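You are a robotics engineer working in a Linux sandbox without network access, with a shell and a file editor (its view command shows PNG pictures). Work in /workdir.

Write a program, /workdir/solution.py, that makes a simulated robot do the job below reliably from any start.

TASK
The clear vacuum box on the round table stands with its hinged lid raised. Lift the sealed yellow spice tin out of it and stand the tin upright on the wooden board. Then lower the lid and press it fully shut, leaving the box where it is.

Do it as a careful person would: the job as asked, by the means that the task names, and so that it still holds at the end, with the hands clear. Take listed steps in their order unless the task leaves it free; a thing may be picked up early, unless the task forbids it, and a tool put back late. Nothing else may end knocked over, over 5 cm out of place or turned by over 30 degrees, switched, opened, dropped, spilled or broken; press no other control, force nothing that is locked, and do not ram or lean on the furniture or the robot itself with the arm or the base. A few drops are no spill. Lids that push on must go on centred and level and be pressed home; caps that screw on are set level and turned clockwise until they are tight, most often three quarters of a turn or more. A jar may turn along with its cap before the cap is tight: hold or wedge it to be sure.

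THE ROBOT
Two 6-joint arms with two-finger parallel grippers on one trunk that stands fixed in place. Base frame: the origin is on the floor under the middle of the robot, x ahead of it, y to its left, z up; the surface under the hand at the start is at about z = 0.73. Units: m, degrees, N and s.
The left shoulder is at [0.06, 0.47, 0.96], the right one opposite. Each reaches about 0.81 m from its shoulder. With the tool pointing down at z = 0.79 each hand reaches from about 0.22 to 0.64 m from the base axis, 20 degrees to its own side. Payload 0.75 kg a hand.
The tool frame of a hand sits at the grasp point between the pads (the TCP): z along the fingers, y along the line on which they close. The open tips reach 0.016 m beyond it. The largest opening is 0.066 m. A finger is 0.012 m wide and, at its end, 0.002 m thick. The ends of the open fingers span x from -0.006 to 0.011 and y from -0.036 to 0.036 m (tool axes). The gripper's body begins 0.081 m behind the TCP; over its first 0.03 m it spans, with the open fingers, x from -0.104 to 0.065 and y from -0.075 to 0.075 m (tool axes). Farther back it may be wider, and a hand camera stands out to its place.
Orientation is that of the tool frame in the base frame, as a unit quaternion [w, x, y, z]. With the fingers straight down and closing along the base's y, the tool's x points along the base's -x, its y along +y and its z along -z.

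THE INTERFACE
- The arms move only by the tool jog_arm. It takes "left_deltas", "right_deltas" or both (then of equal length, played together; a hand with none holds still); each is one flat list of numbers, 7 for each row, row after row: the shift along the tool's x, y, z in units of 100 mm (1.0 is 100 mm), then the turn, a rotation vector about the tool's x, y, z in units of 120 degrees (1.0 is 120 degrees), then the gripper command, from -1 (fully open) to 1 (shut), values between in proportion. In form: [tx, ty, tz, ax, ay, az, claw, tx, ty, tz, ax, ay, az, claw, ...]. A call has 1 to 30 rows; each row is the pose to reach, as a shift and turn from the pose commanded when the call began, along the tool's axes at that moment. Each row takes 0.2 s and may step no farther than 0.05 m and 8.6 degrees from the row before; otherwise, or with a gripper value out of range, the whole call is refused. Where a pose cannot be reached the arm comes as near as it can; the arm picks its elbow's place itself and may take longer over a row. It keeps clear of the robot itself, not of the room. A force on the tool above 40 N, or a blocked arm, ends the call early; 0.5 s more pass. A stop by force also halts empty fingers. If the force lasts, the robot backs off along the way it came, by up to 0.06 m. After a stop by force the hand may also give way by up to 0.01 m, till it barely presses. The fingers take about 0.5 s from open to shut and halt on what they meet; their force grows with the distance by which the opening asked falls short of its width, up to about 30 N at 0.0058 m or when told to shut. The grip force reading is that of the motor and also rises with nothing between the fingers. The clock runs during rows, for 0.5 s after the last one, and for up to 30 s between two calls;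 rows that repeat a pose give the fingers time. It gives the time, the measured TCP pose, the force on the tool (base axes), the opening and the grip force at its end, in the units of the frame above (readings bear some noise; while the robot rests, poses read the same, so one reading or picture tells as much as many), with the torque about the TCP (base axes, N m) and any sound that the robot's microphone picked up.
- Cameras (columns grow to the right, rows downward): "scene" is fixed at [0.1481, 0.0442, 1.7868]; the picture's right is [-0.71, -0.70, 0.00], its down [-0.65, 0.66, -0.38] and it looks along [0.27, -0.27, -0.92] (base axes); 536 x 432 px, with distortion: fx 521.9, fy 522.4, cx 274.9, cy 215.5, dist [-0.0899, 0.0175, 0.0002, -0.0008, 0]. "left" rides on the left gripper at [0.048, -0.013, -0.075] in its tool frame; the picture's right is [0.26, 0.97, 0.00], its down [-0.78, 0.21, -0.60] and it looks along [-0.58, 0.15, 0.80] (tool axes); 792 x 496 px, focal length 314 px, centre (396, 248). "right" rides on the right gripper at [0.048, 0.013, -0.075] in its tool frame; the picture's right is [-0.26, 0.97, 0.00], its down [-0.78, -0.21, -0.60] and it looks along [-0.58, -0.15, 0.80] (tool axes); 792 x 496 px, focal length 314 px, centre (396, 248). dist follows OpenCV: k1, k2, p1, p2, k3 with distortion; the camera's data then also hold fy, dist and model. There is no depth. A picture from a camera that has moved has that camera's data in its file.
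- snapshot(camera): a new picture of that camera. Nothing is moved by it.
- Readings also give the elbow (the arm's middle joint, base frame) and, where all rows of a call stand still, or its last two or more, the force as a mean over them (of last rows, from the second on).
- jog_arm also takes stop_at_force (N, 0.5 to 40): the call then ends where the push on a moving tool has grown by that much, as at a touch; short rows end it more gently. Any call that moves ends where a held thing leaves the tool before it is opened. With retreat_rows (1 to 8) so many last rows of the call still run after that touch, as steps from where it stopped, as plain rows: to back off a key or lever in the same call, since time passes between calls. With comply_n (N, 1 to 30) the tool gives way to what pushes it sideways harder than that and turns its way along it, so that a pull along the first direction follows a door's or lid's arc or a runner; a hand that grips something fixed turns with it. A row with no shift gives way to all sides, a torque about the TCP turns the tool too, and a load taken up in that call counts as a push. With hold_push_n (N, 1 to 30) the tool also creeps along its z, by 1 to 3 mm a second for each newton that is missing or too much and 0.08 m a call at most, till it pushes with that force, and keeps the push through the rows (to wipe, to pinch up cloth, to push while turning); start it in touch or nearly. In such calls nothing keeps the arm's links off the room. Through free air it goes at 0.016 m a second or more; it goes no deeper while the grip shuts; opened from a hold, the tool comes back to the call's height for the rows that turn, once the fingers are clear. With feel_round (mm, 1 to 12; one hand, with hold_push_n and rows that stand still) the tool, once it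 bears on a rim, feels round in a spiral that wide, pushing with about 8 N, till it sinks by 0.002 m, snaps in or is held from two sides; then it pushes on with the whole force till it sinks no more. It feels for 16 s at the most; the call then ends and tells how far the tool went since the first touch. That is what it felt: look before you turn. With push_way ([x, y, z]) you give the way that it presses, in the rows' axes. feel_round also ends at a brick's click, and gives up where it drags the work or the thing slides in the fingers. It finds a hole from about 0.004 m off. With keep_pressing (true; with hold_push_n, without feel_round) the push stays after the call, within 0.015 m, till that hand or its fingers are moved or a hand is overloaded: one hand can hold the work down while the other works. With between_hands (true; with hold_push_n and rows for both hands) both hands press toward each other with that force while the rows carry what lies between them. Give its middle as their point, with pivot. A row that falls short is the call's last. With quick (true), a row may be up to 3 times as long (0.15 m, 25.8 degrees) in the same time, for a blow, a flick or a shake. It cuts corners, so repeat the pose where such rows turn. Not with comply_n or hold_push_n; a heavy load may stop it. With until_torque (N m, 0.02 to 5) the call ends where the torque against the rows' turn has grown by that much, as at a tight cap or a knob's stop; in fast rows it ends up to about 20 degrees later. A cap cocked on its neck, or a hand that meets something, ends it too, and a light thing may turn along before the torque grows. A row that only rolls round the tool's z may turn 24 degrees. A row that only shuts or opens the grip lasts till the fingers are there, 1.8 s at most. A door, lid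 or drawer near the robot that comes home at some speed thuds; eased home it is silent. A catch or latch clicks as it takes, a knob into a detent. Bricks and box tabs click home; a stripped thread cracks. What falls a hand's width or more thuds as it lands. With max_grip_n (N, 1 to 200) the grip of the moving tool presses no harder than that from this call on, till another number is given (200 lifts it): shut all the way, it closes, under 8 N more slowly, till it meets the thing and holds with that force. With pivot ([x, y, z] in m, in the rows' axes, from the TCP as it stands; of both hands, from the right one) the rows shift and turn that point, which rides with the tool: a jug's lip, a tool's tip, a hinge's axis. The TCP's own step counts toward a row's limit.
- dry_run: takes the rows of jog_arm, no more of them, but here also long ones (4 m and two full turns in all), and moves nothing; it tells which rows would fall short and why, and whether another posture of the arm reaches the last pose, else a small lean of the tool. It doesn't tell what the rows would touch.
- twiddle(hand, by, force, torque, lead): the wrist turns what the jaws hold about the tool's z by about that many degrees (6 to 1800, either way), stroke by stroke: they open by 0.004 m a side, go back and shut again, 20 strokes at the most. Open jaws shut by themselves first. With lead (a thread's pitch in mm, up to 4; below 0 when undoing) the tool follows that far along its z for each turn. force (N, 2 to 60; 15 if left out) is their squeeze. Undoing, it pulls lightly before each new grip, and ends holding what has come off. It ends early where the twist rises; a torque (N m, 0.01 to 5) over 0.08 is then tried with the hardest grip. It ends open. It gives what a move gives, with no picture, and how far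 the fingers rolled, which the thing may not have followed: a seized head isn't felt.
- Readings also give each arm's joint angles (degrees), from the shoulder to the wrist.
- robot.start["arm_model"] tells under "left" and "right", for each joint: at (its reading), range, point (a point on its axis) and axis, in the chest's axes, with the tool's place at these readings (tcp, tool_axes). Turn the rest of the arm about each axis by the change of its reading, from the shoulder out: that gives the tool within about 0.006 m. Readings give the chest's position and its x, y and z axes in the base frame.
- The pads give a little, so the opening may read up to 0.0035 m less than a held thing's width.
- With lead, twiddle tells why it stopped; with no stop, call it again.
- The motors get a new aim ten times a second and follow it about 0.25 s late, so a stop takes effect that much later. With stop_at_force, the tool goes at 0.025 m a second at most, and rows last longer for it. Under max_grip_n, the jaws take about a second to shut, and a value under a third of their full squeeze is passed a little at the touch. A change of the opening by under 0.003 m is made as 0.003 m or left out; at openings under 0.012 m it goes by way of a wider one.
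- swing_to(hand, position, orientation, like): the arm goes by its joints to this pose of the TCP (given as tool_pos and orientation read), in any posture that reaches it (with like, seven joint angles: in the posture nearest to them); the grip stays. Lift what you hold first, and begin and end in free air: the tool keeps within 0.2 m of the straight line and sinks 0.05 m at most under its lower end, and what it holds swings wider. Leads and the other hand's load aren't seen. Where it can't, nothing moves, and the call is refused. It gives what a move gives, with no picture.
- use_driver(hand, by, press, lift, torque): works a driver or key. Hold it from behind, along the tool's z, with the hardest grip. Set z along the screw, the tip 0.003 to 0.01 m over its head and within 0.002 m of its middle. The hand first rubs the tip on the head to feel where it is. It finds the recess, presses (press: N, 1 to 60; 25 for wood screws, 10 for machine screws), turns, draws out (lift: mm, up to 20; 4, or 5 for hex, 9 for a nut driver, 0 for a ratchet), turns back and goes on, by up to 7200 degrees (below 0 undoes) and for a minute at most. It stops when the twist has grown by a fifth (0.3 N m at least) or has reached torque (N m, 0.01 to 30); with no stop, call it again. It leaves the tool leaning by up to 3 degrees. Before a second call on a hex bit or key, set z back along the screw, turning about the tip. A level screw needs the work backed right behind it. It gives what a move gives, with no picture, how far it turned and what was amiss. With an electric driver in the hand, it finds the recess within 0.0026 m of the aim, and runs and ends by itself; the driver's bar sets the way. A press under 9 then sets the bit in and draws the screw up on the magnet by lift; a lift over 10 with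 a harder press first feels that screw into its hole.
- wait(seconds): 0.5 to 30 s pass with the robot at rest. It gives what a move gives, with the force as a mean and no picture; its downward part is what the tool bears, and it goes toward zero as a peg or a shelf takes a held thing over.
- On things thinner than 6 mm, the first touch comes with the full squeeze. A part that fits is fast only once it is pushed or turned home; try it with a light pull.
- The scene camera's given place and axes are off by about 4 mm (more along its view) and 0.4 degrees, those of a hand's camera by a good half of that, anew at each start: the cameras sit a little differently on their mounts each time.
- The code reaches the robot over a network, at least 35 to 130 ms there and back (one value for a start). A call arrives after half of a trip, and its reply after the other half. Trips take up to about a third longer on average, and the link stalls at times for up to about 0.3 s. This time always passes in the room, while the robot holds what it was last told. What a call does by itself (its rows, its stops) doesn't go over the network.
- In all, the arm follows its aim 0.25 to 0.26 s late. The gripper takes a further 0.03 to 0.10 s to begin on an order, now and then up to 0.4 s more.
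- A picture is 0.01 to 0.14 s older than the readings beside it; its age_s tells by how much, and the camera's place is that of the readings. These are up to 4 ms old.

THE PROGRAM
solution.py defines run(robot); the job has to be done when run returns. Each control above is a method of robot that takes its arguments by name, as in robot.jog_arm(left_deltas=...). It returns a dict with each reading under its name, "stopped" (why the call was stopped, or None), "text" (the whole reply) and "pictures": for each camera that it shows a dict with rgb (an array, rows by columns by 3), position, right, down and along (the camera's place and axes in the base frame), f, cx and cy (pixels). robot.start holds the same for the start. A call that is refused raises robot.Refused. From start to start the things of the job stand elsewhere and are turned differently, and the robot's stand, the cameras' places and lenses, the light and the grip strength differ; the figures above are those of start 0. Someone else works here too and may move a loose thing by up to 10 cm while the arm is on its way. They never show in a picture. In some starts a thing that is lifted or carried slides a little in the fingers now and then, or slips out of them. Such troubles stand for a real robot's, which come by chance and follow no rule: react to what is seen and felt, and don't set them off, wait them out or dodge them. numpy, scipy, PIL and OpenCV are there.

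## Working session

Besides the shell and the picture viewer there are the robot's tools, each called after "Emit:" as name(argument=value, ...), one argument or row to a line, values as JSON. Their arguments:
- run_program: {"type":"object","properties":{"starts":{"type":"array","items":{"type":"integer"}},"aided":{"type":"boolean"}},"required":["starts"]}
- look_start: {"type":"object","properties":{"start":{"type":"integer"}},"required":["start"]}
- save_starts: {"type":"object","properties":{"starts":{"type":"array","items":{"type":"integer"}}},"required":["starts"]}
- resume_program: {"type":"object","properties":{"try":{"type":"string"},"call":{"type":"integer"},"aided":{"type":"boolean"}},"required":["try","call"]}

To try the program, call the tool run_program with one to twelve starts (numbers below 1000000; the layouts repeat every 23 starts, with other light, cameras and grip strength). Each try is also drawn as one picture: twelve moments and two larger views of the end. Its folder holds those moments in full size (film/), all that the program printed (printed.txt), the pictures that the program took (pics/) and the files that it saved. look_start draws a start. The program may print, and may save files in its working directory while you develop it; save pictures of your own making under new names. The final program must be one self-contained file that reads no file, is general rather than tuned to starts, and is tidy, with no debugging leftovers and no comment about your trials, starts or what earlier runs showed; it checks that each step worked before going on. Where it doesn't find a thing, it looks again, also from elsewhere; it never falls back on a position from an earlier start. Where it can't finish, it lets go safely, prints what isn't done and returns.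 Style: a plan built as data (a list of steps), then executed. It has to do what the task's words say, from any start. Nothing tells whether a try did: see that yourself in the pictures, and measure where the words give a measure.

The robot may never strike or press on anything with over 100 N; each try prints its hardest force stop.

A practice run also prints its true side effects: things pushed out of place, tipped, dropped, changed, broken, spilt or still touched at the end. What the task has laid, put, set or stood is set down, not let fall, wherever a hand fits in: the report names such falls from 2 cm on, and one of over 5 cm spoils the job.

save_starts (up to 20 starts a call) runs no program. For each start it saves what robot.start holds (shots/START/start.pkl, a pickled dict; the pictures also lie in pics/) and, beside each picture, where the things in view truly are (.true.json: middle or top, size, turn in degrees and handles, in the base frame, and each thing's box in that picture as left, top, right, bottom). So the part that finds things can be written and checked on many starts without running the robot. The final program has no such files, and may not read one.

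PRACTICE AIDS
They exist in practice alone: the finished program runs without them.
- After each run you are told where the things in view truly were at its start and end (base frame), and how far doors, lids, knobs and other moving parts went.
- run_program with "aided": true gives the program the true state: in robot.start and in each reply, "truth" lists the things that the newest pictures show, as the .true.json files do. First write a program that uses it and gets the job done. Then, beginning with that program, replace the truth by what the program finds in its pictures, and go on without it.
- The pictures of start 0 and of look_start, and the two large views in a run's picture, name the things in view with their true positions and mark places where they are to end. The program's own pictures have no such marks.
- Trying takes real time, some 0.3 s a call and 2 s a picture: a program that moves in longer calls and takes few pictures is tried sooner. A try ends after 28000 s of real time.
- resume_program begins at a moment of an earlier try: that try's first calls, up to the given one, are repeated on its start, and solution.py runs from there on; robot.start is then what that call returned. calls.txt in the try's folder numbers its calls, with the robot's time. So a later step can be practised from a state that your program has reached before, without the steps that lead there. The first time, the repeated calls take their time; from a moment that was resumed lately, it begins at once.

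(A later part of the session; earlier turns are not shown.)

View /workdir/v/h.png

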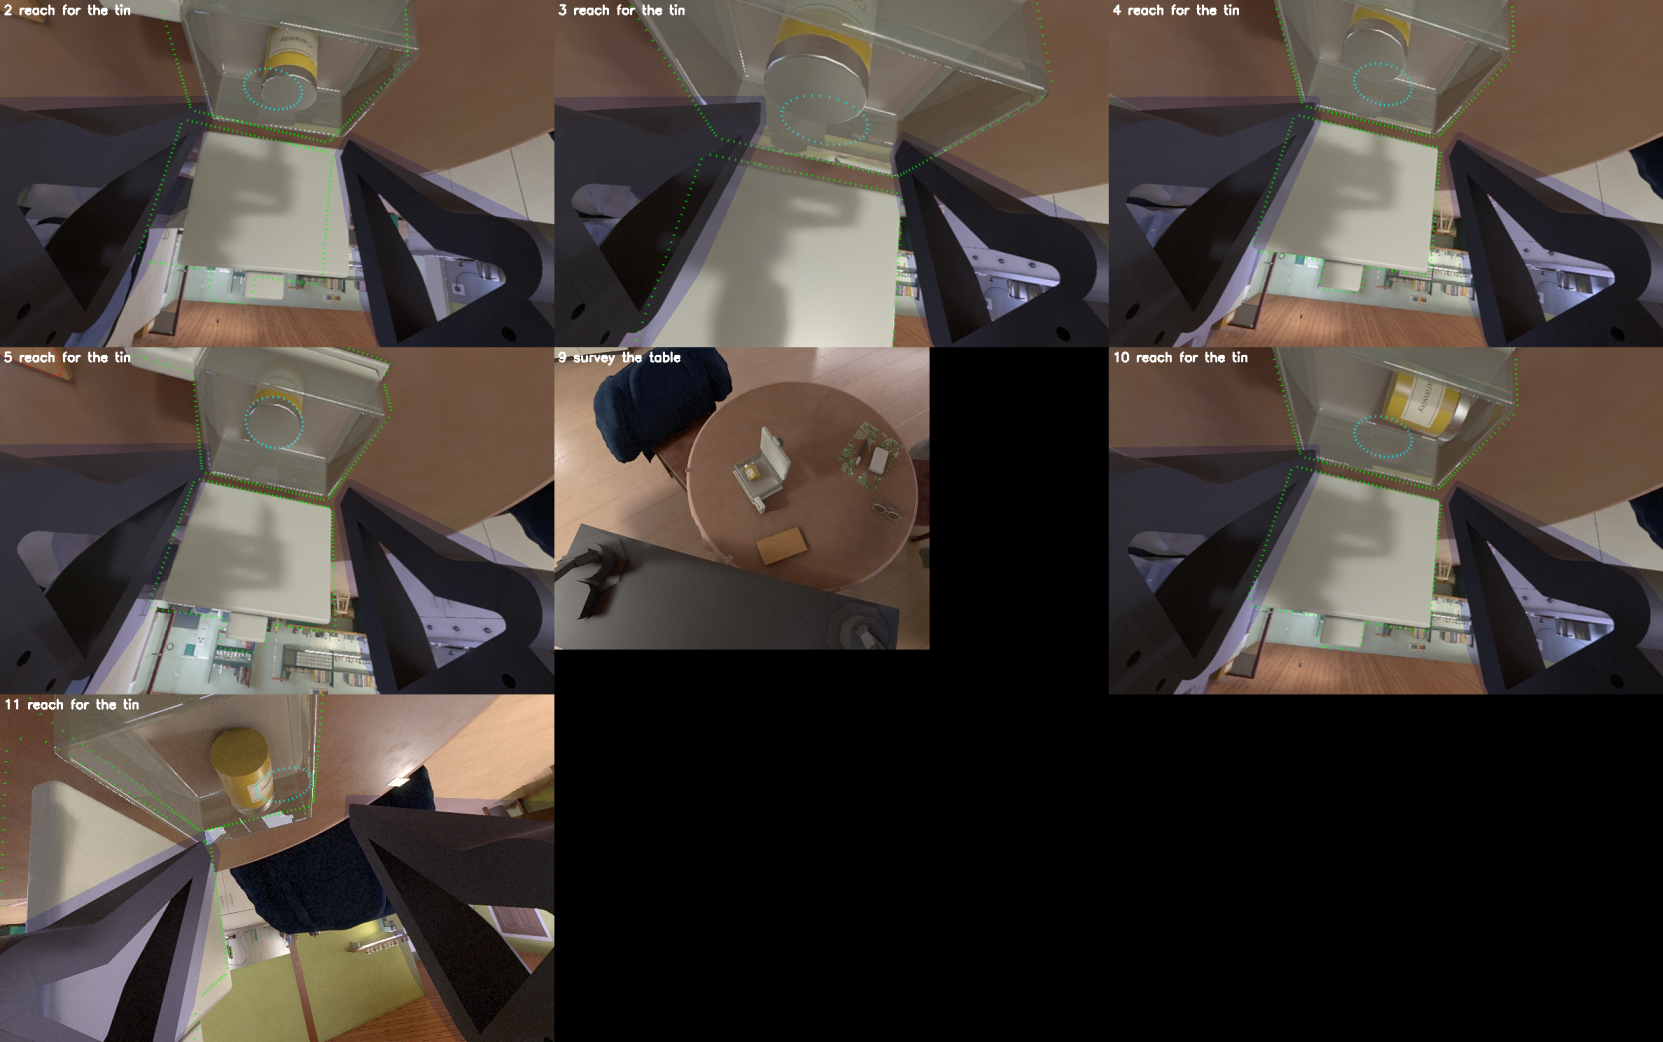

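```bash
cd /workdir && wc -l src/*.py && cat src/a_geo.py src/b_arm.py
```

```text
  253 src/a_geo.py
  135 src/b_arm.py
  320 src/c_see.py
  201 src/d_plan.py
  296 src/e_job.py
 1205 total
"""Take the spice tin out of the vacuum box, stand it on the board, and press the lid shut.

Lengths are in metres, angles in degrees and forces in newtons, in the robot's base frame.
"""
import re
from dataclasses import dataclass, replace
from itertools import product

import cv2
import numpy as np
from scipy.optimize import least_squares
from scipy.spatial.transform import Rotation

HANDS = ("left", "right")
UP = np.array([0.0, 0.0, 1.0])
TABLE_Z = 0.73


class Trouble(Exception):
    """A step went wrong; the message says how."""


class Stopped(Trouble):
    """The robot ended a move early."""


# ---------------------------------------------------------------- geometry

def turn(axis, degrees):
    """Rotation matrix, or a stack of them, about the axis 'x', 'y' or 'z'."""
    angle = np.radians(np.asarray(degrees, float))
    i, j, k = {"x": (1, 2, 0), "y": (2, 0, 1), "z": (0, 1, 2)}[axis]
    matrix = np.zeros(angle.shape + (3, 3))
    matrix[..., k, k] = 1
    matrix[..., i, i] = matrix[..., j, j] = np.cos(angle)
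    matrix[..., j, i], matrix[..., i, j] = np.sin(angle), -np.sin(angle)
    return matrix


def rotation_vector(matrix):
    return Rotation.from_matrix(matrix).as_rotvec(degrees=True)


def rotation_matrix(vector):
    return Rotation.from_rotvec(vector, degrees=True).as_matrix()


def transposed(matrices):
    return np.swapaxes(matrices, -1, -2)


def norm(vectors):
    return np.linalg.norm(vectors, axis=-1)


def tool_axes(heading, tilt, roll=0.0, lean=0.0):
    """Fingers pointing down, tilted towards the heading; without roll and lean, they close level."""
    return turn("z", heading) @ turn("x", lean) @ turn("y", 180 - np.asarray(tilt, float)) @ turn("z", roll)


@dataclass
class Block:
    """A cuboid that spans low..high in the frame given by origin and axes."""
    origin: np.ndarray
    axes: np.ndarray
    low: tuple
    high: tuple

    def corners(self):
        return self.origin + np.array(list(product(*zip(self.low, self.high)))) @ self.axes.T

    def distance(self, points):
        local = (points - self.origin) @ self.axes
        beyond = np.maximum(self.low - local, local - self.high)
        return norm(np.maximum(beyond, 0)) + np.minimum(beyond.max(-1), 0)


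# ---------------------------------------------------------------- the things of the job

@dataclass
class Box:
    """The vacuum box. Its x runs from its middle to the hinge, its y along the hinge."""
    foot: np.ndarray
    heading: float
    lid_angle: float = 90.0

    FLOOR = 0.006

    @property
    def axes(self):
        return turn("z", self.heading)

    def lid_frame(self):
        """Origin on the hinge, -x towards the tab, z out of the lid's outer face."""
        return self.foot + self.axes @ [0.075, 0, 0.092], self.axes @ turn("y", self.lid_angle)

    def parts(self):
        body, lid = (self.foot, self.axes), self.lid_frame()
        return {
            "tub": Block(*body, (-0.068, -0.085, 0), (0.068, 0.085, 0.076)),
            "base": Block(*body, (-0.075, -0.09, 0), (0.075, 0.09, 0.006)),
            "gauge": Block(*body, (-0.07, -0.14, 0.001), (-0.05, -0.085, 0.07)),
            "lid": Block(*lid, (-0.1485, -0.088, -0.0145), (-0.003, 0.088, -0.0005)),
            "tab": Block(*lid, (-0.174, -0.02, -0.011), (-0.1485, 0.02, -0.003)),
            "pump": Block(*lid, (-0.083, 0.022, 0), (-0.047, 0.058, 0.054)),
            "key": Block(*lid, (-0.113, -0.058, 0), (-0.097, -0.042, 0.007)),
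        }

    def solids(self):
        """The parts as a hand meets them, with the tub hollow."""
        parts = self.parts()
        tub = parts.pop("tub")
        for axis, side in product((0, 1), (0, 1)):
            low, high = list(tub.low), list(tub.high)
            if side:
                low[axis] = high[axis] - 0.005
            else:
                high[axis] = low[axis] + 0.005
            parts[f"wall{axis}{side}"] = replace(tub, low=tuple(low), high=tuple(high))
        return parts

    def holds(self, point):
        local = (point - self.foot) @ self.axes
        return abs(local[0]) < 0.075 and abs(local[1]) < 0.09


@dataclass
class Board:
    foot: np.ndarray
    heading: float

    HALF_LENGTH, HALF_WIDTH, HEIGHT = 0.09, 0.05, 0.012

    def block(self):
        return Block(self.foot, turn("z", self.heading), (-self.HALF_LENGTH, -self.HALF_WIDTH, 0),
                     (self.HALF_LENGTH, self.HALF_WIDTH, self.HEIGHT))

    def inset(self, point):
        """How far the point lies inside the board's outline."""
        local = np.abs((point - self.foot) @ turn("z", self.heading))
        return min(self.HALF_LENGTH - local[0], self.HALF_WIDTH - local[1])


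@dataclass
class Tin:
    """The spice tin; the z of its axes runs from its foot to its cap."""
    middle: np.ndarray
    axes: np.ndarray

    RADIUS, HEIGHT = 0.026, 0.07

    @classmethod
    def standing(cls, foot):
        return cls(foot + cls.HEIGHT / 2 * UP, np.eye(3))

    @property
    def upright(self):
        return self.axes[2, 2] > 0.9

    def spheres(self):
        """Spheres (x, y, z, radius) that fill the tin, rim and all."""
        rim = [(0.016 * np.cos(a), 0.016 * np.sin(a), z, 0.012) for a in np.arange(6) * np.pi / 3 for z in (-0.025, 0)]
        local = np.array(rim + [(0, 0, 0.012, self.RADIUS)])
        return np.c_[self.middle + local[:, :3] @ self.axes.T, local[:, 3]]

    def block(self):
        half = np.array([self.RADIUS, self.RADIUS, self.HEIGHT / 2])
        return Block(self.middle, self.axes, tuple(-half), tuple(half))


TABLE = Block(np.zeros(3), np.eye(3), (-2, -2, 0), (2, 2, TABLE_Z))
UNSEEN = Block(np.zeros(3), np.eye(3), (0.25, -1, 0), (1, 1, TABLE_Z + 0.29))   # where things may stand
PLATFORM = Block(np.zeros(3), np.eye(3), (-0.25, -0.6, 0.78), (0.182, 0.6, 0.835))


# ---------------------------------------------------------------- the arm's shape

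def hand_spheres(opening):
    """Spheres (x, y, z, radius in the tool frame) that fill the hand, from the fingertips backwards."""
    finger = [(0.001, 0.007, 0.001, 0.014, 0.002), (0.0, 0.008, 0.003, 0.007, 0.003),
              (-0.001, 0.009, 0.005, -0.001, 0.004), (-0.005, 0.011, 0.008, -0.011, 0.005),
              (-0.009, 0.012, 0.011, -0.024, 0.008), (-0.016, 0.016, 0.015, -0.044, 0.012),
              (-0.009, 0.009, 0.017, -0.063, 0.013)]
    one_side = [(x, opening / 2 + y, z, radius) for *both_x, y, z, radius in finger for x in both_x] + [
        (0.009, 0.063, -0.085, 0.015), (-0.009, 0.063, -0.085, 0.015), (0.009, 0.025, -0.085, 0.015),
        (-0.009, 0.025, -0.085, 0.015), (0.052, 0.013, -0.078, 0.012), (0.030, 0.013, -0.083, 0.008),
        (-0.097, 0.013, -0.105, 0.011), (-0.105, 0.013, -0.116, 0.011), (-0.073, 0.012, -0.122, 0.014)]
    spheres = [(x, side * y, z, radius) for x, y, z, radius in one_side for side in (1, -1)]
    return np.array(spheres + [(-0.012, 0, -0.115, 0.032), (0, 0, -0.16, 0.042), (0, 0, -0.2, 0.042)])


class Linkage:
    """Kinematics of one arm. Joints: waist, shoulder, elbow, forearm roll, wrist bend, wrist roll.

    The hand truly lies by `shift` and `twist` off the pose that the joints' readings give.
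    """
    UPPER, FORE, HAND, ELBOW_OFFSET = 0.30594, 0.3, 0.2, 11.31
    LOW = np.array([-110, -70, 30, -160, 10, -169])
    HIGH = np.array([110, 67, 150, 160, 121, 169])

    def __init__(self, model, chest):
        self.shoulder = np.add(model["point"][1], chest)
        self.side = model["axis"][0][2]
        self.shift, self.twist = np.zeros(3), np.eye(3)

    def from_reading(self, angles):
        return np.delete(angles, 2) * [self.side, 1, 1, self.side, 1, self.side]

    def chain(self, joints):
        """Elbow, wrist, TCP and tool axes, as the robot reckons them."""
        q = np.moveaxis(joints, -1, 0)
        waist = turn("z", q[0])
        elbow = self.shoulder + self.UPPER * (waist @ turn("y", q[1] + self.ELBOW_OFFSET))[..., 2]
        forearm = waist @ turn("y", q[1] + q[2])
        wrist = elbow + self.FORE * forearm[..., 2]
        axes = forearm @ turn("z", q[3]) @ turn("y", q[4]) @ turn("z", q[5])
        return elbow, wrist, wrist + self.HAND * axes[..., 2], axes

    def pose(self, joints):
        position, axes = self.chain(joints)[2:]
        return position + self.shift, self.twist @ axes

    def joints(self, position, axes):
        """Elbow-up joint angles; a pose out of reach gives a straight elbow, which slack() rejects."""
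        axes = self.twist.T @ axes
        wrist = position - self.shift - self.HAND * axes[..., 2] - self.shoulder
        span = norm(wrist)

        def angle(a, b, opposite):
            return np.degrees(np.arccos(np.clip((a * a + b * b - opposite ** 2) / (2 * a * b), -1, 1)))

        waist = np.degrees(np.arctan2(wrist[..., 1], wrist[..., 0]))
        upper = np.degrees(np.arccos(wrist[..., 2] / span)) - angle(span, self.UPPER, self.FORE)
        bend = 180 - angle(self.UPPER, self.FORE, span)
        m = transposed(turn("z", waist) @ turn("y", upper + bend)) @ axes
        wrist_angles = np.degrees([np.arctan2(m[..., 1, 2], m[..., 0, 2]),
                                   np.arccos(np.clip(m[..., 2, 2], -1, 1)),
                                   np.arctan2(m[..., 2, 1], -m[..., 2, 0])])
        return np.stack([waist, upper - self.ELBOW_OFFSET, bend + self.ELBOW_OFFSET, *wrist_angles], -1)

    def slack(self, joints):
        """Degrees left to the nearest end of the joints' comfortable ranges."""
        return np.minimum(joints - self.LOW, self.HIGH - joints).min(-1)

    def clearance(self, joints, spheres, blocks):
        """Least distance of the given spheres on the hand, and of the forearm, from the blocks."""
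        elbow, wrist, position, axes = self.chain(joints)
        points = position[..., None, :] + self.shift + spheres[:, :3] @ transposed(self.twist @ axes)
        along = np.array([[0.2], [0.4], [0.7], [1.0]])
        forearm = wrist[..., None, :] + along * (elbow - wrist)[..., None, :]
        points = np.concatenate([points, forearm], -2)
        radii = np.r_[spheres[:, 3], 0.05, 0.045, 0.04, 0.04]
        return np.min([(block.distance(points) - radii).min(-1) for block in blocks], 0)


# ---------------------------------------------------------------- moving an arm

OPEN, SHUT = -1.0, 1.0
FULL_OPENING = 0.066


class Arm(Linkage):
    """One arm. It keeps track of the commanded joints and leads them by the joints' sag and friction."""
    PARKED = np.array([-35.0, -28, 100, 0, 105, 0])

    def __init__(self, robot, hand):
        super().__init__(robot.start["arm_model"][hand], robot.start["chest position"])
        self.robot, self.hand = robot, hand
        self.parked = self.PARKED * [self.side, 1, 1, 1, 1, 1]
        self.grip = OPEN
        self.way_out = None     # the shift that takes the hand out of a tight place
        self.heard_click = False
        self.take_readings(robot.start)
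        self.aim = self.now
        self.trim = np.zeros(6)
        self.mount_error, self.mount_rating = np.zeros(3), 0.8

    def take_readings(self, reply):
        self.reply = reply
        self.now = self.from_reading(reply[f"{self.hand}_joint angles"])
        self.position = self.shift + reply[f"{self.hand}_tool_pos"]
        self.axes = self.twist @ Rotation.from_quat(np.roll(reply[f"{self.hand}_orientation"], -1)).as_matrix()
        self.force = np.array(reply[f"{self.hand}_ft_force"])
        self.opening = reply[f"{self.hand}_opening"]
        self.heard_click |= bool(re.search(r"^heard:.*click", reply["text"], re.MULTILINE))

    def correct(self, motion):
        """Take in that the hand truly lies by this motion off where it was believed to be."""
        self.shift = self.shift + motion.point(self.position) - self.position
        self.twist = motion.axes @ self.twist
        self.take_readings(self.reply)

    def give(self, joints):
        """Degrees by which a joint's command must lead it: against gravity, and against friction."""
        upper = np.sin(np.radians(joints[1] + self.ELBOW_OFFSET))
        fore = np.sin(np.radians(joints[1] + joints[2]))
        sag = np.array([0, -1.02 * upper - 0.95 * fore, -0.3 * fore, 0, -0.1, 0])
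        friction = np.array([0.15, abs(0.24 + 0.52 * upper + 0.66 * fore), 0.47 * fore, 0.2, 0.2, 0.2])
        return sag + self.trim, friction

    def anchor(self):
        """Command the present pose outright, so that the command that rows start from is known."""
        self.trim = np.zeros(6)
        self.aim = self.now + self.give(self.now)[0]
        position, axes = self.chain(self.aim)[2:]
        try:
            self.take_readings(self.robot.swing_to(
                hand=self.hand, position=position.tolist(),
                orientation=np.roll(Rotation.from_matrix(axes).as_quat(), 1).tolist(),
                like=self.reply[f"{self.hand}_joint angles"]))
        except self.robot.Refused as refusal:
            print(f"The {self.hand} arm could not be anchored: {refusal}")

    def send(self, aims):
        """Command the joint angles as rows."""
        rows, last = [], self.aim
        for aim in aims:
            count = int(np.ceil(self.stride(last, aim, 0.04, 7.0))) or 1
            rows += list(np.linspace(last, aim, count + 1)[1:])
            last = aim
        for first in range(0, len(rows), 30):
            chunk = np.array(rows[first:first + 30])
            start, start_axes = self.chain(self.aim)[2:]
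            positions, axes = self.chain(chunk)[2:]
            deltas = np.c_[(positions - start) @ start_axes / 0.1, rotation_vector(start_axes.T @ axes) / 120,
                           np.full(len(chunk), self.grip)]
            self.take_readings(self.robot.jog_arm(**{f"{self.hand}_deltas": deltas.ravel().tolist()}))
            self.aim = chunk[-1]
            if self.reply["stopped"]:
                reason = self.reply["stopped"]
                self.anchor()
                raise Stopped(reason)

    def stride(self, first, second, length, angle):
        """The way between two postures, counted in steps of that length or angle."""
        (p, a), (q, b) = self.pose(first), self.pose(second)
        return max(norm(q - p) / length, norm(rotation_vector(a.T @ b)) / angle, np.abs(second - first).max() / angle)

    def follow(self, postures, step=0.025, free=True):
        """Go through closely spaced postures, at up to that step a row, easing in and out."""
        postures = np.vstack([self.now, postures])
        way = np.r_[0, np.cumsum([self.stride(a, b, step, 240 * step) for a, b in zip(postures, postures[1:])])]
        time = np.linspace(0, 1, int(1.25 * way[-1]) + 2)
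        eased = way[-1] * (time + time * time * (3 - 2 * time)) / 2
        postures = np.array([np.interp(eased, way, joint) for joint in postures.T]).T
        aims = []
        for before, posture in zip(postures, postures[1:]):
            sag, friction = self.give(posture)
            sense = np.tanh((posture - before) / 0.06)
            aims.append(posture + sag + sense * friction)
        self.send(aims)
        if free:
            self.trim += np.clip(0.7 * (postures[-1] - self.now) * np.abs(sense), -0.6, 0.6)

    def line(self, position, axes):
        """Postures along the straight line from here to that pose."""
        share = np.linspace(0, 1, 13)[1:, None]
        twist = rotation_vector(self.axes.T @ axes)
        postures = self.joints(self.position + share * (position - self.position),
                               self.axes @ rotation_matrix(share * twist))
        if self.slack(postures).min() < -5:
            raise Trouble(f"the {self.hand} arm cannot reach {position.round(3)}")
        return postures

    def glide(self, position, axes, within=1.0):
        """Move in a straight line through free air, and correct till the TCP reads within that distance."""
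        for _ in range(4):
            self.follow(self.line(position, axes), 0.012)
            if norm(self.position - position) < within:
                break

    def press(self, position, axes):
        """Head for a pose that may lie beyond a touch; returns how far the TCP stays above it."""
        self.follow(self.line(position, axes), 0.006, free=False)
        return self.position[2] - position[2]

    def withdraw(self):
        way_out, self.way_out = self.way_out, None
        if way_out is not None:
            self.glide(self.position + way_out, self.axes)

    def relax(self):
        """Stop pushing, whichever way the arm was last driven."""
        self.send([self.now + self.give(self.now)[0]])

    def set_grip(self, grip):
        self.grip = grip
        self.send([self.aim] * 4)
```

```bash
cd /workdir && cat src/c_see.py
```

```text
# ---------------------------------------------------------------- seeing

# Weights on the logarithms of red, green and blue. Colour ratios do not depend on the light.
PALE, WARM, DARK, COOL = (-1, 1, 0), (0, 1, -1), (-0.5, -0.3, 0), (-1.3, 0, 0.6)
# In the tool frame: the hull of a finger from its pad outwards, and the open tips as the left camera sees them.
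FINGER_HULL = np.array([(0.01, 0, 0.017), (-0.001, -0.001, 0.017), (0.022, 0.026, -0.04), (0.028, 0, -0.045),
                        (-0.017, 0, -0.045), (-0.017, 0.028, -0.045), (-0.02, 0.005, -0.075), (0.015, 0.03, -0.065)])
FINGER_EDGES = np.array([
    [(0.0139, -0.0469, -0.01), (0.0092, -0.0331, 0.016), (0, -0.0325, 0.016), (-0.0054, -0.0335, -0.018)],
    [(-0.0091, 0.0335, -0.0151), (-0.0007, 0.0328, 0.016), (0.0084, 0.0336, 0.016), (0.0122, 0.0464, -0.007)]])
NUDGE = 0.001   # a second point this far along an edge gives the edge's direction


class View:
    """A picture and its camera. Outlines are arrays of (point, point just beyond) pairs."""

    def __init__(self, picture):
        self.position = np.array(picture["position"])
        self.axes = np.array([picture["right"], picture["down"], picture["along"]]).T
        self.focal = np.array([picture["f"], picture.get("fy", picture["f"])])
        self.centre = np.array([picture["cx"], picture["cy"]])
        self.distortion = np.array(picture.get("dist", np.zeros(5)), float)
        self.log = np.log(picture["rgb"].astype(np.float32) + 8)
        self.open = np.ones(self.log.shape[:2], np.float32)

    def project(self, points):
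        local = (points - self.position) @ self.axes
        depth = np.maximum(local[..., 2], 0.005)
        x, y = local[..., 0] / depth, local[..., 1] / depth
        k1, k2, p1, p2, k3 = self.distortion
        r2 = np.minimum(x * x + y * y, 2)
        gain = 1 + r2 * (k1 + r2 * (k2 + r2 * k3))
        return np.stack([x * gain + 2 * p1 * x * y + p2 * (r2 + 2 * x * x),
                         y * gain + 2 * p2 * x * y + p1 * (r2 + 2 * y * y)], -1) * self.focal + self.centre

    def move(self, motion):
        self.position, self.axes = motion.point(self.position), motion.axes @ self.axes

    def plan(self, image, height, cell=0.005):
        """The image laid out on a level plane around the robot, and the points of that plane."""
        x, y = np.meshgrid(np.arange(0.1, 0.95, cell), np.arange(-0.7, 0.7, cell))
        points = np.stack([x, y, np.full_like(x, height)], -1)
        return self.sample(image, self.project(points)), points

    def pixels(self, point, length):
        """How many pixels that length covers at the point."""
        return length * self.focal[0] / max((point - self.position) @ self.axes[:, 2], 0.02)

    @staticmethod
    def sample(image, pixels):
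        flat = pixels.reshape(-1, pixels.shape[-2], 2).astype(np.float32)
        values = cv2.remap(image, flat, None, cv2.INTER_LINEAR)
        return values.reshape(pixels.shape[:-1] + image.shape[2:])

    def cover(self, points, margin):
        """Mark what lies behind the hull of these points as hidden."""
        hull = cv2.convexHull(self.project(points).round().astype(np.int32))
        cv2.fillConvexPoly(self.open, hull, 0)
        cv2.polylines(self.open, [hull], True, 0, 2 * margin + 1)

    def shade(self, weights, blur):
        image = self.log if weights is None else self.log @ np.float32(weights)
        return cv2.GaussianBlur(image, (0, 0), blur)

    def trace(self, outline):
        """An outline's pixels and its unit normals there, pointing inwards."""
        pixels = self.project(outline)
        along = pixels[..., 1, :] - pixels[..., 0, :]
        along /= norm(along)[..., None] + 1e-9
        return pixels[..., 0, :], np.stack([along[..., 1], -along[..., 0]], -1)

    def rate(self, outlines, weights, blur, contrast):
        """How well each outline follows edges in the picture, up to 1.

        With colour weights, that shade must be higher inside; with None, any edge counts.
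        """
        image = self.shade(weights, blur)
        dx, dy = (cv2.Sobel(image, cv2.CV_32F, *order) * (2.5 * blur / 8) for order in ((1, 0), (0, 1)))
        pixels, normals = self.trace(outlines)
        if weights is None:
            field = cv2.GaussianBlur(np.dstack([(dx * dx - dy * dy).mean(2), 2 * (dx * dy).mean(2)]), (0, 0), blur)
            field /= norm(field)[..., None] + contrast ** 2
            normals = np.stack([normals[..., 0] ** 2 - normals[..., 1] ** 2, 2 * normals.prod(-1)], -1)
        else:
            field = np.dstack([dx, dy])
            field /= np.hypot(norm(field), contrast)[..., None]
        seen = self.sample(self.open, pixels)
        match = (self.sample(field, pixels) * normals).sum(-1)
        if weights is not None:
            match = match ** 3
        return (match * seen).sum(-1) / np.maximum(seen.sum(-1), 0.5 * seen.shape[-1])

    def fit(self, outline, weights, pivot, doubt, spans):
        """The rigid motion about the pivot that lays the outline on the nearest edges.

        `doubt` gives the expected size of the three turns and three shifts; 0 holds one fixed.
        """
        def motion(x):
            x = x * doubt
            return Motion(pivot, rotation_matrix(x[:3]), x[3:])

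        x = np.zeros(6)
        for span in spans:
            image = self.shade(weights, max(0.8, span / 6))
            pixels, normals = self.trace(motion(x).point(outline))
            offsets = np.linspace(-span, span, 41)
            probes = pixels[:, None] + offsets[:, None] * normals[:, None]
            rise = np.gradient(self.sample(image, probes), axis=1)
            rise = norm(rise) if weights is None else np.maximum(rise, 0)
            rise = rise * (1 - 0.5 * (offsets / span) ** 2)
            peak = rise.argmax(1)
            strength = rise.max(1) * (self.sample(self.open, probes).min(1) > 0.99) * (peak % 40 > 0)
            if np.count_nonzero(strength) < 12:
                break
            trust = np.sqrt(np.minimum(strength / np.median(strength[strength > 0]), 1))
            edges = probes[np.arange(len(peak)), peak]

            def misses(x):
                miss = ((self.project(motion(x).point(outline[:, 0])) - edges) * normals).sum(-1)
                return np.r_[trust * np.arcsinh(miss / (0.2 * span)) * 0.7, x]

            x = least_squares(misses, x, loss="soft_l1", max_nfev=12).x
        return motion(x)


@dataclass
class Motion:
    """A turn about a pivot, then a shift."""
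    pivot: np.ndarray
    axes: np.ndarray
    shift: np.ndarray

    def point(self, points):
        return (points - self.pivot) @ self.axes.T + self.pivot + self.shift

    def inverse(self):
        return Motion(self.pivot + self.shift, self.axes.T, -self.shift)

    def then(self, other):
        return Motion(self.pivot, other.axes @ self.axes, other.point(self.point(self.pivot)) - self.pivot)


def edge(first, second, spacing):
    """Outline of a straight edge."""
    length = norm(second - first)
    count = max(int(length / spacing), 1)
    points = first + ((np.arange(count) + 0.5) / count)[:, None] * (second - first)
    return np.stack([points, points + (second - first) * NUDGE / length], 1)


def silhouette(view, blocks, spacing, rounding=0.002):
    """Outline of the blocks taken together, as the camera sees them."""
    cores = [replace(b, low=np.add(b.low, rounding), high=np.subtract(b.high, rounding)).corners() for b in blocks]
    rings = [core[cv2.convexHull(view.project(core).astype(np.float32), clockwise=True, returnPoints=False)[:, 0]]
             for core in cores]
    pieces = []
    for ring in rings:
        outline = np.concatenate([edge(a, b, spacing) for a, b in zip(ring, np.roll(ring, -1, 0))])
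        outward = np.cross(outline[:, 0] - view.position, outline[:, 1] - outline[:, 0])
        outline += (rounding * outward / norm(outward)[:, None])[:, None]
        free = (outline[:, 0] - view.position) @ view.axes[:, 2] > 0.04
        for other in rings:
            if other is not ring:
                polygon = view.project(other).astype(np.float32)
                near = -view.pixels(outline[0, 0], 2 * rounding)
                free &= [cv2.pointPolygonTest(polygon, pixel, True) < near for pixel in view.project(outline[:, 0])]
        pieces.append(outline[free])
    return np.concatenate(pieces)


def box_outline(view, box, spacing):
    return silhouette(view, [part for name, part in box.parts().items() if name not in ("pump", "key")], spacing)


def board_outline(view, board, spacing):
    return silhouette(view, [board.block()], spacing, rounding=0.001)


def shifts(reach, step):
    """Level shifts on a grid."""
    ticks = np.arange(-reach, reach + step / 2, step)
    return np.array([(x, y, 0) for x in ticks for y in ticks])


def blobs(view, image, height, size, count):
    """Points on a level plane where the image has its strongest patches of about that size."""
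    flat, points = view.plan(image * view.open, height)
    sigma = size / 0.005 / 3
    response = cv2.GaussianBlur(flat, (0, 0), sigma) - 0.7 * cv2.GaussianBlur(flat, (0, 0), 2.5 * sigma)
    peaks = (response == cv2.dilate(response, np.ones((int(2 * sigma) + 1,) * 2))) & (response > 0.02)
    return points[peaks][np.argsort(-response[peaks])[:count]]


def locate(view, guesses, outline_of, weights, reach):
    """Lay the best of the guessed things, shifted within the reach, on the picture; also its rating."""
    grid = shifts(reach, 0.012)
    blur = view.pixels(guesses[0].foot, 0.006)
    best = []
    for guess in guesses:
        ratings = view.rate(outline_of(view, guess, 0.02) + grid[:, None, None], weights, blur, 0.08)
        best.append((ratings.max(), replace(guess, foot=guess.foot + grid[ratings.argmax()])))
    fitted = []
    for _, thing in sorted(best, key=lambda pair: -pair[0])[:5]:
        for span in (0.02, 0.008):
            span = view.pixels(thing.foot, span)
            motion = view.fit(outline_of(view, thing, 0.008), weights, thing.foot, (0, 0, 10, 0.02, 0.02, 0),
                              (span, 0.7 * span))
            thing = replace(thing, foot=motion.point(thing.foot), heading=thing.heading + rotation_vector(motion.axes)[2])
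        fitted.append((view.rate(outline_of(view, thing, 0.008), weights, blur / 2, 0.08), thing))
    return max(fitted, key=lambda pair: pair[0])


def above_cloth(view, weights):
    """By how much each pixel's shade exceeds that of the table cloth."""
    image = view.shade(weights, 1.5)
    flat, points = view.plan(np.dstack([image, view.open]), TABLE_Z)
    near = (flat[..., 1] > 0.99) & (norm(points[..., :2] - [0.5, -0.1]) < 0.3)
    return image - np.median(flat[near, 0])


def find_box(view, lid_angle):
    lit = above_cloth(view, DARK) < 0.1
    pale = np.clip(above_cloth(view, PALE) / 0.3, 0, 1) * lit
    guesses = [Box(spot * [1, 1, 0] + TABLE_Z * UP, heading, lid_angle)
               for spot in blobs(view, pale, TABLE_Z + 0.08, 0.18, 3) for heading in range(-180, 180, 12)]
    return locate(view, guesses, box_outline, PALE, 0.072) if guesses else (0, None)


def read_lid(view, box):
    """The box with its lid at the angle that fits the view best."""
    boxes = [replace(box, lid_angle=angle) for angle in np.arange(0, 91, 3.0)]
    blur = max(view.pixels(box.foot, 0.002), 1)
    return max(boxes, key=lambda box: view.rate(box_outline(view, box, 0.006), PALE, blur, 0.08))


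def follow_board(view, board):
    """Look for the board round the place where it was."""
    guesses = [replace(board, heading=board.heading + angle) for angle in range(-90, 90, 10)]
    return locate(view, guesses, board_outline, WARM, 0.108)


def find_board(view):
    warm = np.clip(above_cloth(view, WARM) / 0.25, 0, 1)
    guesses = [Board(spot, heading) for spot in blobs(view, warm, TABLE_Z, 0.12, 4) for heading in range(0, 180, 12)]
    return locate(view, guesses, board_outline, WARM, 0.06) if guesses else (0, None)


def cover_robot(view, arms):
    """Hide the arms and the platform in a view of the scene camera."""
    view.cover(PLATFORM.corners(), 3)
    cube = np.array(list(product((-1, 1), repeat=3))) * 0.85
    for arm in arms:
        elbow, wrist, position, axes = arm.chain(arm.now)
        for ends in ((arm.shoulder, elbow), (elbow, wrist), (wrist, position - 0.1 * axes[:, 2])):
            view.cover((np.array(ends)[:, None] + 0.04 * cube).reshape(-1, 3), 2)
        for *centre, radius in hand_spheres(arm.opening):
            view.cover(position + axes @ centre + (radius + 0.012) * cube, 2)


def finger_outline(arm):
    """The edges that the hand's camera sees at the tips of the open fingers."""
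    chains = arm.position + (FINGER_EDGES * [1, -arm.side, 1]) @ arm.axes.T
    outline = np.concatenate([edge(a, b, 0.0012) for chain in chains for a, b in zip(chain, chain[1:])])
    return outline if arm.side > 0 else outline[:, ::-1]


def hand_view(arm):
    """A new view of the hand's camera, set right on its mount by the fingertips, with those hidden."""
    arm.take_readings(arm.robot.wait(seconds=0.5))
    view = View(arm.robot.snapshot(camera=arm.hand)["pictures"][arm.hand])
    view.move(Motion(arm.position - arm.shift, arm.twist, arm.shift))
    if arm.opening > FULL_OPENING - 0.001:
        outline = finger_outline(arm)
        error = view.fit(outline, COOL, view.position, (0.2, 0.2, 0.2, 0.003, 0.003, 0.003), (16, 10, 5, 3))
        rating = view.rate(error.point(outline), COOL, 1.5, 0.08)
        if rating > arm.mount_rating:
            arm.mount_error, arm.mount_rating = (error.point(arm.position) - arm.position) @ arm.axes, rating
    view.position = view.position - arm.axes @ arm.mount_error
    for side in (1, -1):
        finger = (FINGER_HULL + [0, arm.opening / 2, 0]) * [1, side, 1]
        view.cover(arm.position + finger @ arm.axes.T, 4)
    return view


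def register(view, box, pivot):
    """Move the view to where the box shows that the camera is; returns the rating and that motion."""
    swings = np.array(list(product(np.arange(-9, 9.1), np.arange(-9, 9.1), (-6, -3, 0, 3, 6)))) @ view.axes.T
    turns = rotation_matrix(swings)
    outline = box_outline(view, box, 0.006)
    ratings = view.rate((outline - view.position) @ transposed(turns)[:, None] + view.position, PALE, 4, 0.08)
    swing = Motion(view.position, turns[(ratings - 0.004 * norm(swings)).argmax()].T, np.zeros(3))
    total = Motion(pivot, swing.axes, swing.point(pivot) - pivot)
    view.move(total)
    for weights, spans in ((PALE, (20, 14, 10)), (PALE, (7, 4))):
        outline = box_outline(view, box, 0.003)
        fine = view.fit(outline, weights, pivot, (3, 3, 3, 0.015, 0.015, 0.015), spans).inverse()
        view.move(fine)
        total = total.then(fine)
    return view.rate(box_outline(view, box, 0.003), PALE, 2, 0.08), total


def ring(tin, height, angles):
    """Outline of arcs round the tin, at a height over its middle."""
    angles = np.radians(angles)[:, None] + [0, NUDGE / tin.RADIUS]
    local = np.stack([tin.RADIUS * np.cos(angles), tin.RADIUS * np.sin(angles), np.full_like(angles, height)], -1)
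    return tin.middle + local @ tin.axes.T


def find_standing_tin(view, guess, reach):
    """Look for the rim of the tin's cap within that reach of the guess; also its rating."""
    outline = ring(guess, guess.HEIGHT / 2, np.arange(0, 360, 6))
    grid = shifts(reach, 0.002)
    blur = max(view.pixels(outline[0, 0], 0.0009), 0.8)
    ratings = view.rate(outline + grid[:, None, None], None, blur, 0.03)
    shift = grid[ratings.argmax()]
    motion = view.fit(outline + shift, None, guess.middle, (0, 0, 0, 0.004, 0.004, 0.004), (4 * blur, 3 * blur, 2 * blur))
    tin = replace(guess, middle=motion.point(guess.middle + shift))
    return view.rate(motion.point(outline + shift), None, max(blur / 2, 0.8), 0.03), tin
```

```bash
cd /workdir && cat src/d_plan.py
```

```text
# ---------------------------------------------------------------- planning

PAD = np.array([0.003, 0, 0.004])   # the point between the pads that goes on the tin's axis
TIP = np.array([0.004, 0, 0.016])   # the end of the shut fingers
LOOK, HOVER, LIFT = 0.15, 0.065, 0.095

# Ways to grip: how far below the cap, how far the hand leans sideways, and what that costs in safety.
GRIPS = sorted(((depth, lean, cost + 0.012 * abs(lean))
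                for depth, cost in ((0.03, 0), (0.022, 0.03), (0.012, 0.14), (0.003, 0.35))
                for lean in (0, 8, -8, 16, -16)), key=lambda grip: grip[2])
RELAY_COST = 0.25
COST_LIMIT = 2.5


def surroundings(box):
    """Fixed things to keep off. A fingertip may come closer to the table than to the rest."""
    return [replace(TABLE, origin=-0.012 * UP), PLATFORM, *box.solids().values()]


def grasp_point(tin, depth, axes):
    """Where the TCP is when a hand with these axes grips the tin that far below its cap."""
    return tin.middle + (tin.HEIGHT / 2 - depth) * tin.axes[:, 2] - axes @ PAD


def lift_of(tin, box):
    """The shift that lifts the tin clear of the tub's rim, and away from the lid."""
    if not box.holds(tin.middle):
        return 0.08 * UP
    along, across, _ = (tin.middle - box.foot) @ box.axes
    return box.axes @ [min(-0.012 - along, 0), -0.15 * across, LIFT + (0 if tin.upright else 0.015)]


def posture_costs(arm, postures, clearance_of):
    """Cost of each run of postures (stations first), for close shaves and strained joints."""
    slack = arm.slack(postures).min(0)
    usable = (slack > 0) & (np.abs(np.diff(postures, axis=0)).max((0, -1)) < 50)
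    costs = np.full(slack.shape, np.inf)
    costs[usable] = np.exp(-np.maximum(clearance_of(postures[:, usable]), -0.05) / 0.005) \
        + 0.25 * np.exp(-slack[usable] / 4)
    return costs


def hold_costs(arm, tin, depth, holds, box):
    """Cost of taking or leaving the tin with each of the holds (tool axes in the tin's frame)."""
    axes = tin.axes @ holds
    point, back = grasp_point(tin, depth, axes), -axes[..., 2]
    stations = (point + LOOK * back, point + HOVER * back, point, point + lift_of(tin, box))
    postures = np.array([arm.joints(station, axes) for station in stations])
    margins = np.array([[0.012], [0.003], [0], [0.003]])
    blocks = [block for block in surroundings(box) if block.distance(tin.middle) < 0.35]
    costs = posture_costs(arm, postures, lambda usable: (
        arm.clearance(usable, hand_spheres(FULL_OPENING), blocks) - margins).min(0))
    return np.where(back[..., 2] > 0.2, costs + 0.0001 * np.abs(postures[2, ..., 3:]).sum(-1), np.inf)


@dataclass
class Transfer:
    """One arm takes the tin, gripping it at that depth with those tool axes, and leaves it as `goal`."""
    arm: Arm
    depth: float
    axes: np.ndarray
    goal: Tin
    cost: float


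def plan_transfer(arms, tin, goals, box, limit=COST_LIMIT):
    """The cheapest transfer of the tin to one of the (goal, extra cost) pairs, or None."""
    tilts = np.arange(0, 61, 4) if tin.upright else np.arange(35, 146, 5)
    tilt, roll, spin = np.meshgrid(tilts, [0, 180], np.arange(0, 360, 5), indexing="ij")
    best = None
    for (depth, lean, grip_cost), arm in product(GRIPS, arms):
        if grip_cost > limit:
            break
        holds = tool_axes(spin, tilt, roll, lean)
        picks = hold_costs(arm, tin, depth, holds, box) + grip_cost + 0.0005 * tilt
        for goal, extra in goals:
            if picks.min() + extra >= limit or norm(goal.middle - arm.shoulder) > 0.81:
                continue
            costs = picks + extra + hold_costs(arm, goal, depth, holds, box).min(-1, keepdims=True)
            if costs.min() < limit:
                limit = costs.min()
                best = Transfer(arm, depth, tin.axes @ holds.reshape(-1, 3, 3)[costs.argmin()], goal, limit)
    return best


def board_goals(board):
    """Places for the tin on the board; the middle is best."""
    along = turn("z", board.heading)[:, 0]
    return [(Tin.standing(board.foot + board.HEIGHT * UP + offset * along), 2 * abs(offset))
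            for offset in (0, 0.035, -0.035)]


def plan_transfers(arms, tin, box, board, stopovers):
    """Bring the tin to the board: with one arm or, if that is safer, by way of a stopover."""
    direct = plan_transfer(arms, tin, board_goals(board), box)
    best, limit = ([direct], direct.cost) if direct else (None, COST_LIMIT)
    for stopover in stopovers:
        if limit < RELAY_COST + 0.05:
            break
        second = plan_transfer(arms, stopover, board_goals(board), box, min(limit - RELAY_COST, 0.4))
        first = second and plan_transfer(arms, tin, [(stopover, 0)], box, limit - RELAY_COST - second.cost)
        if first:
            best, limit = [first, second], first.cost + second.cost + RELAY_COST - 0.05
    if best is None:
        raise Trouble("no arm can get a safe grip on the tin")
    return best


def plan_put(arm, depth, hold, goal, box):
    """Cost and tool axes of the best way to leave the held tin as the goal."""
    holds = turn("z", np.arange(0, 360, 3)) @ hold
    travel = norm(rotation_vector(goal.axes @ holds @ arm.axes.T))
    costs = hold_costs(arm, goal, depth, holds, box) + 0.0005 * travel
    return costs.min(), goal.axes @ holds[costs.argmin()]


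TAB = (-0.157, 0, -0.002)                                   # places on the lid's outer face, in its frame
LID_SPOTS = (TAB, (-0.136, 0.055, 0), (-0.136, -0.065, 0))
AJAR = 25


@dataclass
class LidPush:
    """One arm's way to turn the lid down to an angle, with its shut fingertips on a spot of it."""
    arm: Arm
    axes: np.ndarray
    spot: tuple
    angle: float

    def touching(self, box, angle):
        """Where the TCP is when the fingertips touch the spot, with the lid at that angle."""
        hinge, lid_axes = replace(box, lid_angle=angle).lid_frame()
        return hinge + lid_axes @ self.spot - self.axes @ TIP

    def lookout(self, box):
        """Where the TCP is when the hand's camera has the box in full view."""
        return box.foot + box.axes @ [0.01, 0, 0.09] - self.axes @ [-0.04, 0, 0.21]

    def way_in(self, box):
        """Over the lid's edge, and down behind it."""
        behind = self.touching(box, box.lid_angle) + 0.035 * box.lid_frame()[1][:, 2]
        return [behind + 0.055 * np.sin(np.radians(box.lid_angle)) * UP, behind]

    def costs(self, box, others):
        """Cost of the push for each of its stacked tool axes."""
        arm, spheres = self.arm, hand_spheres(0)
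        angles = np.linspace(box.lid_angle, self.angle, 4)
        stations = [self.lookout(box), *self.way_in(box), *(self.touching(box, angle) for angle in angles)]
        postures = np.array([arm.joints(station, self.axes) for station in [*stations, stations[-1] - 0.015 * UP]])

        def clearance_of(usable):
            gaps = [arm.clearance(usable[0], hand_spheres(FULL_OPENING), surroundings(box)) - 0.015,
                    arm.clearance(usable[1:3], spheres, surroundings(box)).min(0),
                    arm.clearance(usable, spheres, [PLATFORM, *others]).min(0) - 0.01]
            for angle, posture in zip(angles, usable[3:]):
                parts = replace(box, lid_angle=angle).parts()
                gaps.append(arm.clearance(posture, spheres, [parts["pump"], parts["key"], parts["gauge"]]))
                gaps.append(arm.clearance(posture, spheres[spheres[:, 2] < -0.03], [parts["lid"], parts["tab"]]) + 0.005)
            return np.min(gaps, 0)

        hooking = np.maximum(self.axes[..., 2] @ box.lid_frame()[1][:, 2], 0)
        return posture_costs(arm, postures, clearance_of) + 0.6 * (1 + self.axes[..., 2, 2]) + 0.3 * hooking ** 2 \
            + 0.0001 * np.abs(postures[3, ..., 3:]).sum(-1) + 0.2 * abs(self.spot[1])


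def plan_lid_push(arms, box, spots, angle, others):
    heading, tilt, roll = np.meshgrid(np.arange(0, 360, 10), np.arange(0, 61, 5), np.arange(0, 360, 30))
    axes = tool_axes(heading.ravel(), tilt.ravel(), roll.ravel())
    options = []
    for arm, spot in product(arms, spots):
        costs = LidPush(arm, axes, spot, angle).costs(box, others)
        options.append((costs.min(), LidPush(arm, axes[costs.argmin()], spot, angle)))
    cost, push = min(options, key=lambda option: option[0])
    if cost > COST_LIMIT:
        raise Trouble("no arm can get at the lid")
    return push


def plan_route(arm, target, spheres, blocks):
    """Postures from here to the target posture that keep clear, directly or by one detour."""
    def legs(via):
        share = np.linspace(0, 1, 16)[1:, None]
        via = via[..., None, :]
        return np.concatenate([arm.now + share * (via - arm.now), via + share * (target - via)], -2)

    wanted = min(0.03, arm.clearance(np.array([arm.now, target]), spheres, blocks).min() - 0.003)
    middle = (arm.now + target) / 2
    if arm.clearance(legs(middle), spheres, blocks).min() >= wanted:
        return legs(middle)
    random = np.random.default_rng(0)
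    share, reach = random.uniform(0, 1, (2, 500, 1))
    vias = arm.now + share * (target - arm.now) + reach * random.normal(0, [14, 20, 20, 10, 15, 10], (500, 6))
    routes = legs(vias[arm.slack(vias) > 0])
    shortfall = np.maximum(wanted - arm.clearance(routes, spheres, blocks).min(-1), 0)
    length = norm(np.diff(arm.pose(routes)[0], axis=1)).sum(-1) + 0.001 * norm(np.diff(routes, axis=1)).sum(-1)
    best = np.argmin(length + 100 * shortfall)
    if shortfall[best] > 0.012:
        raise Trouble(f"no clear way for the {arm.hand} arm")
    return routes[best]
```

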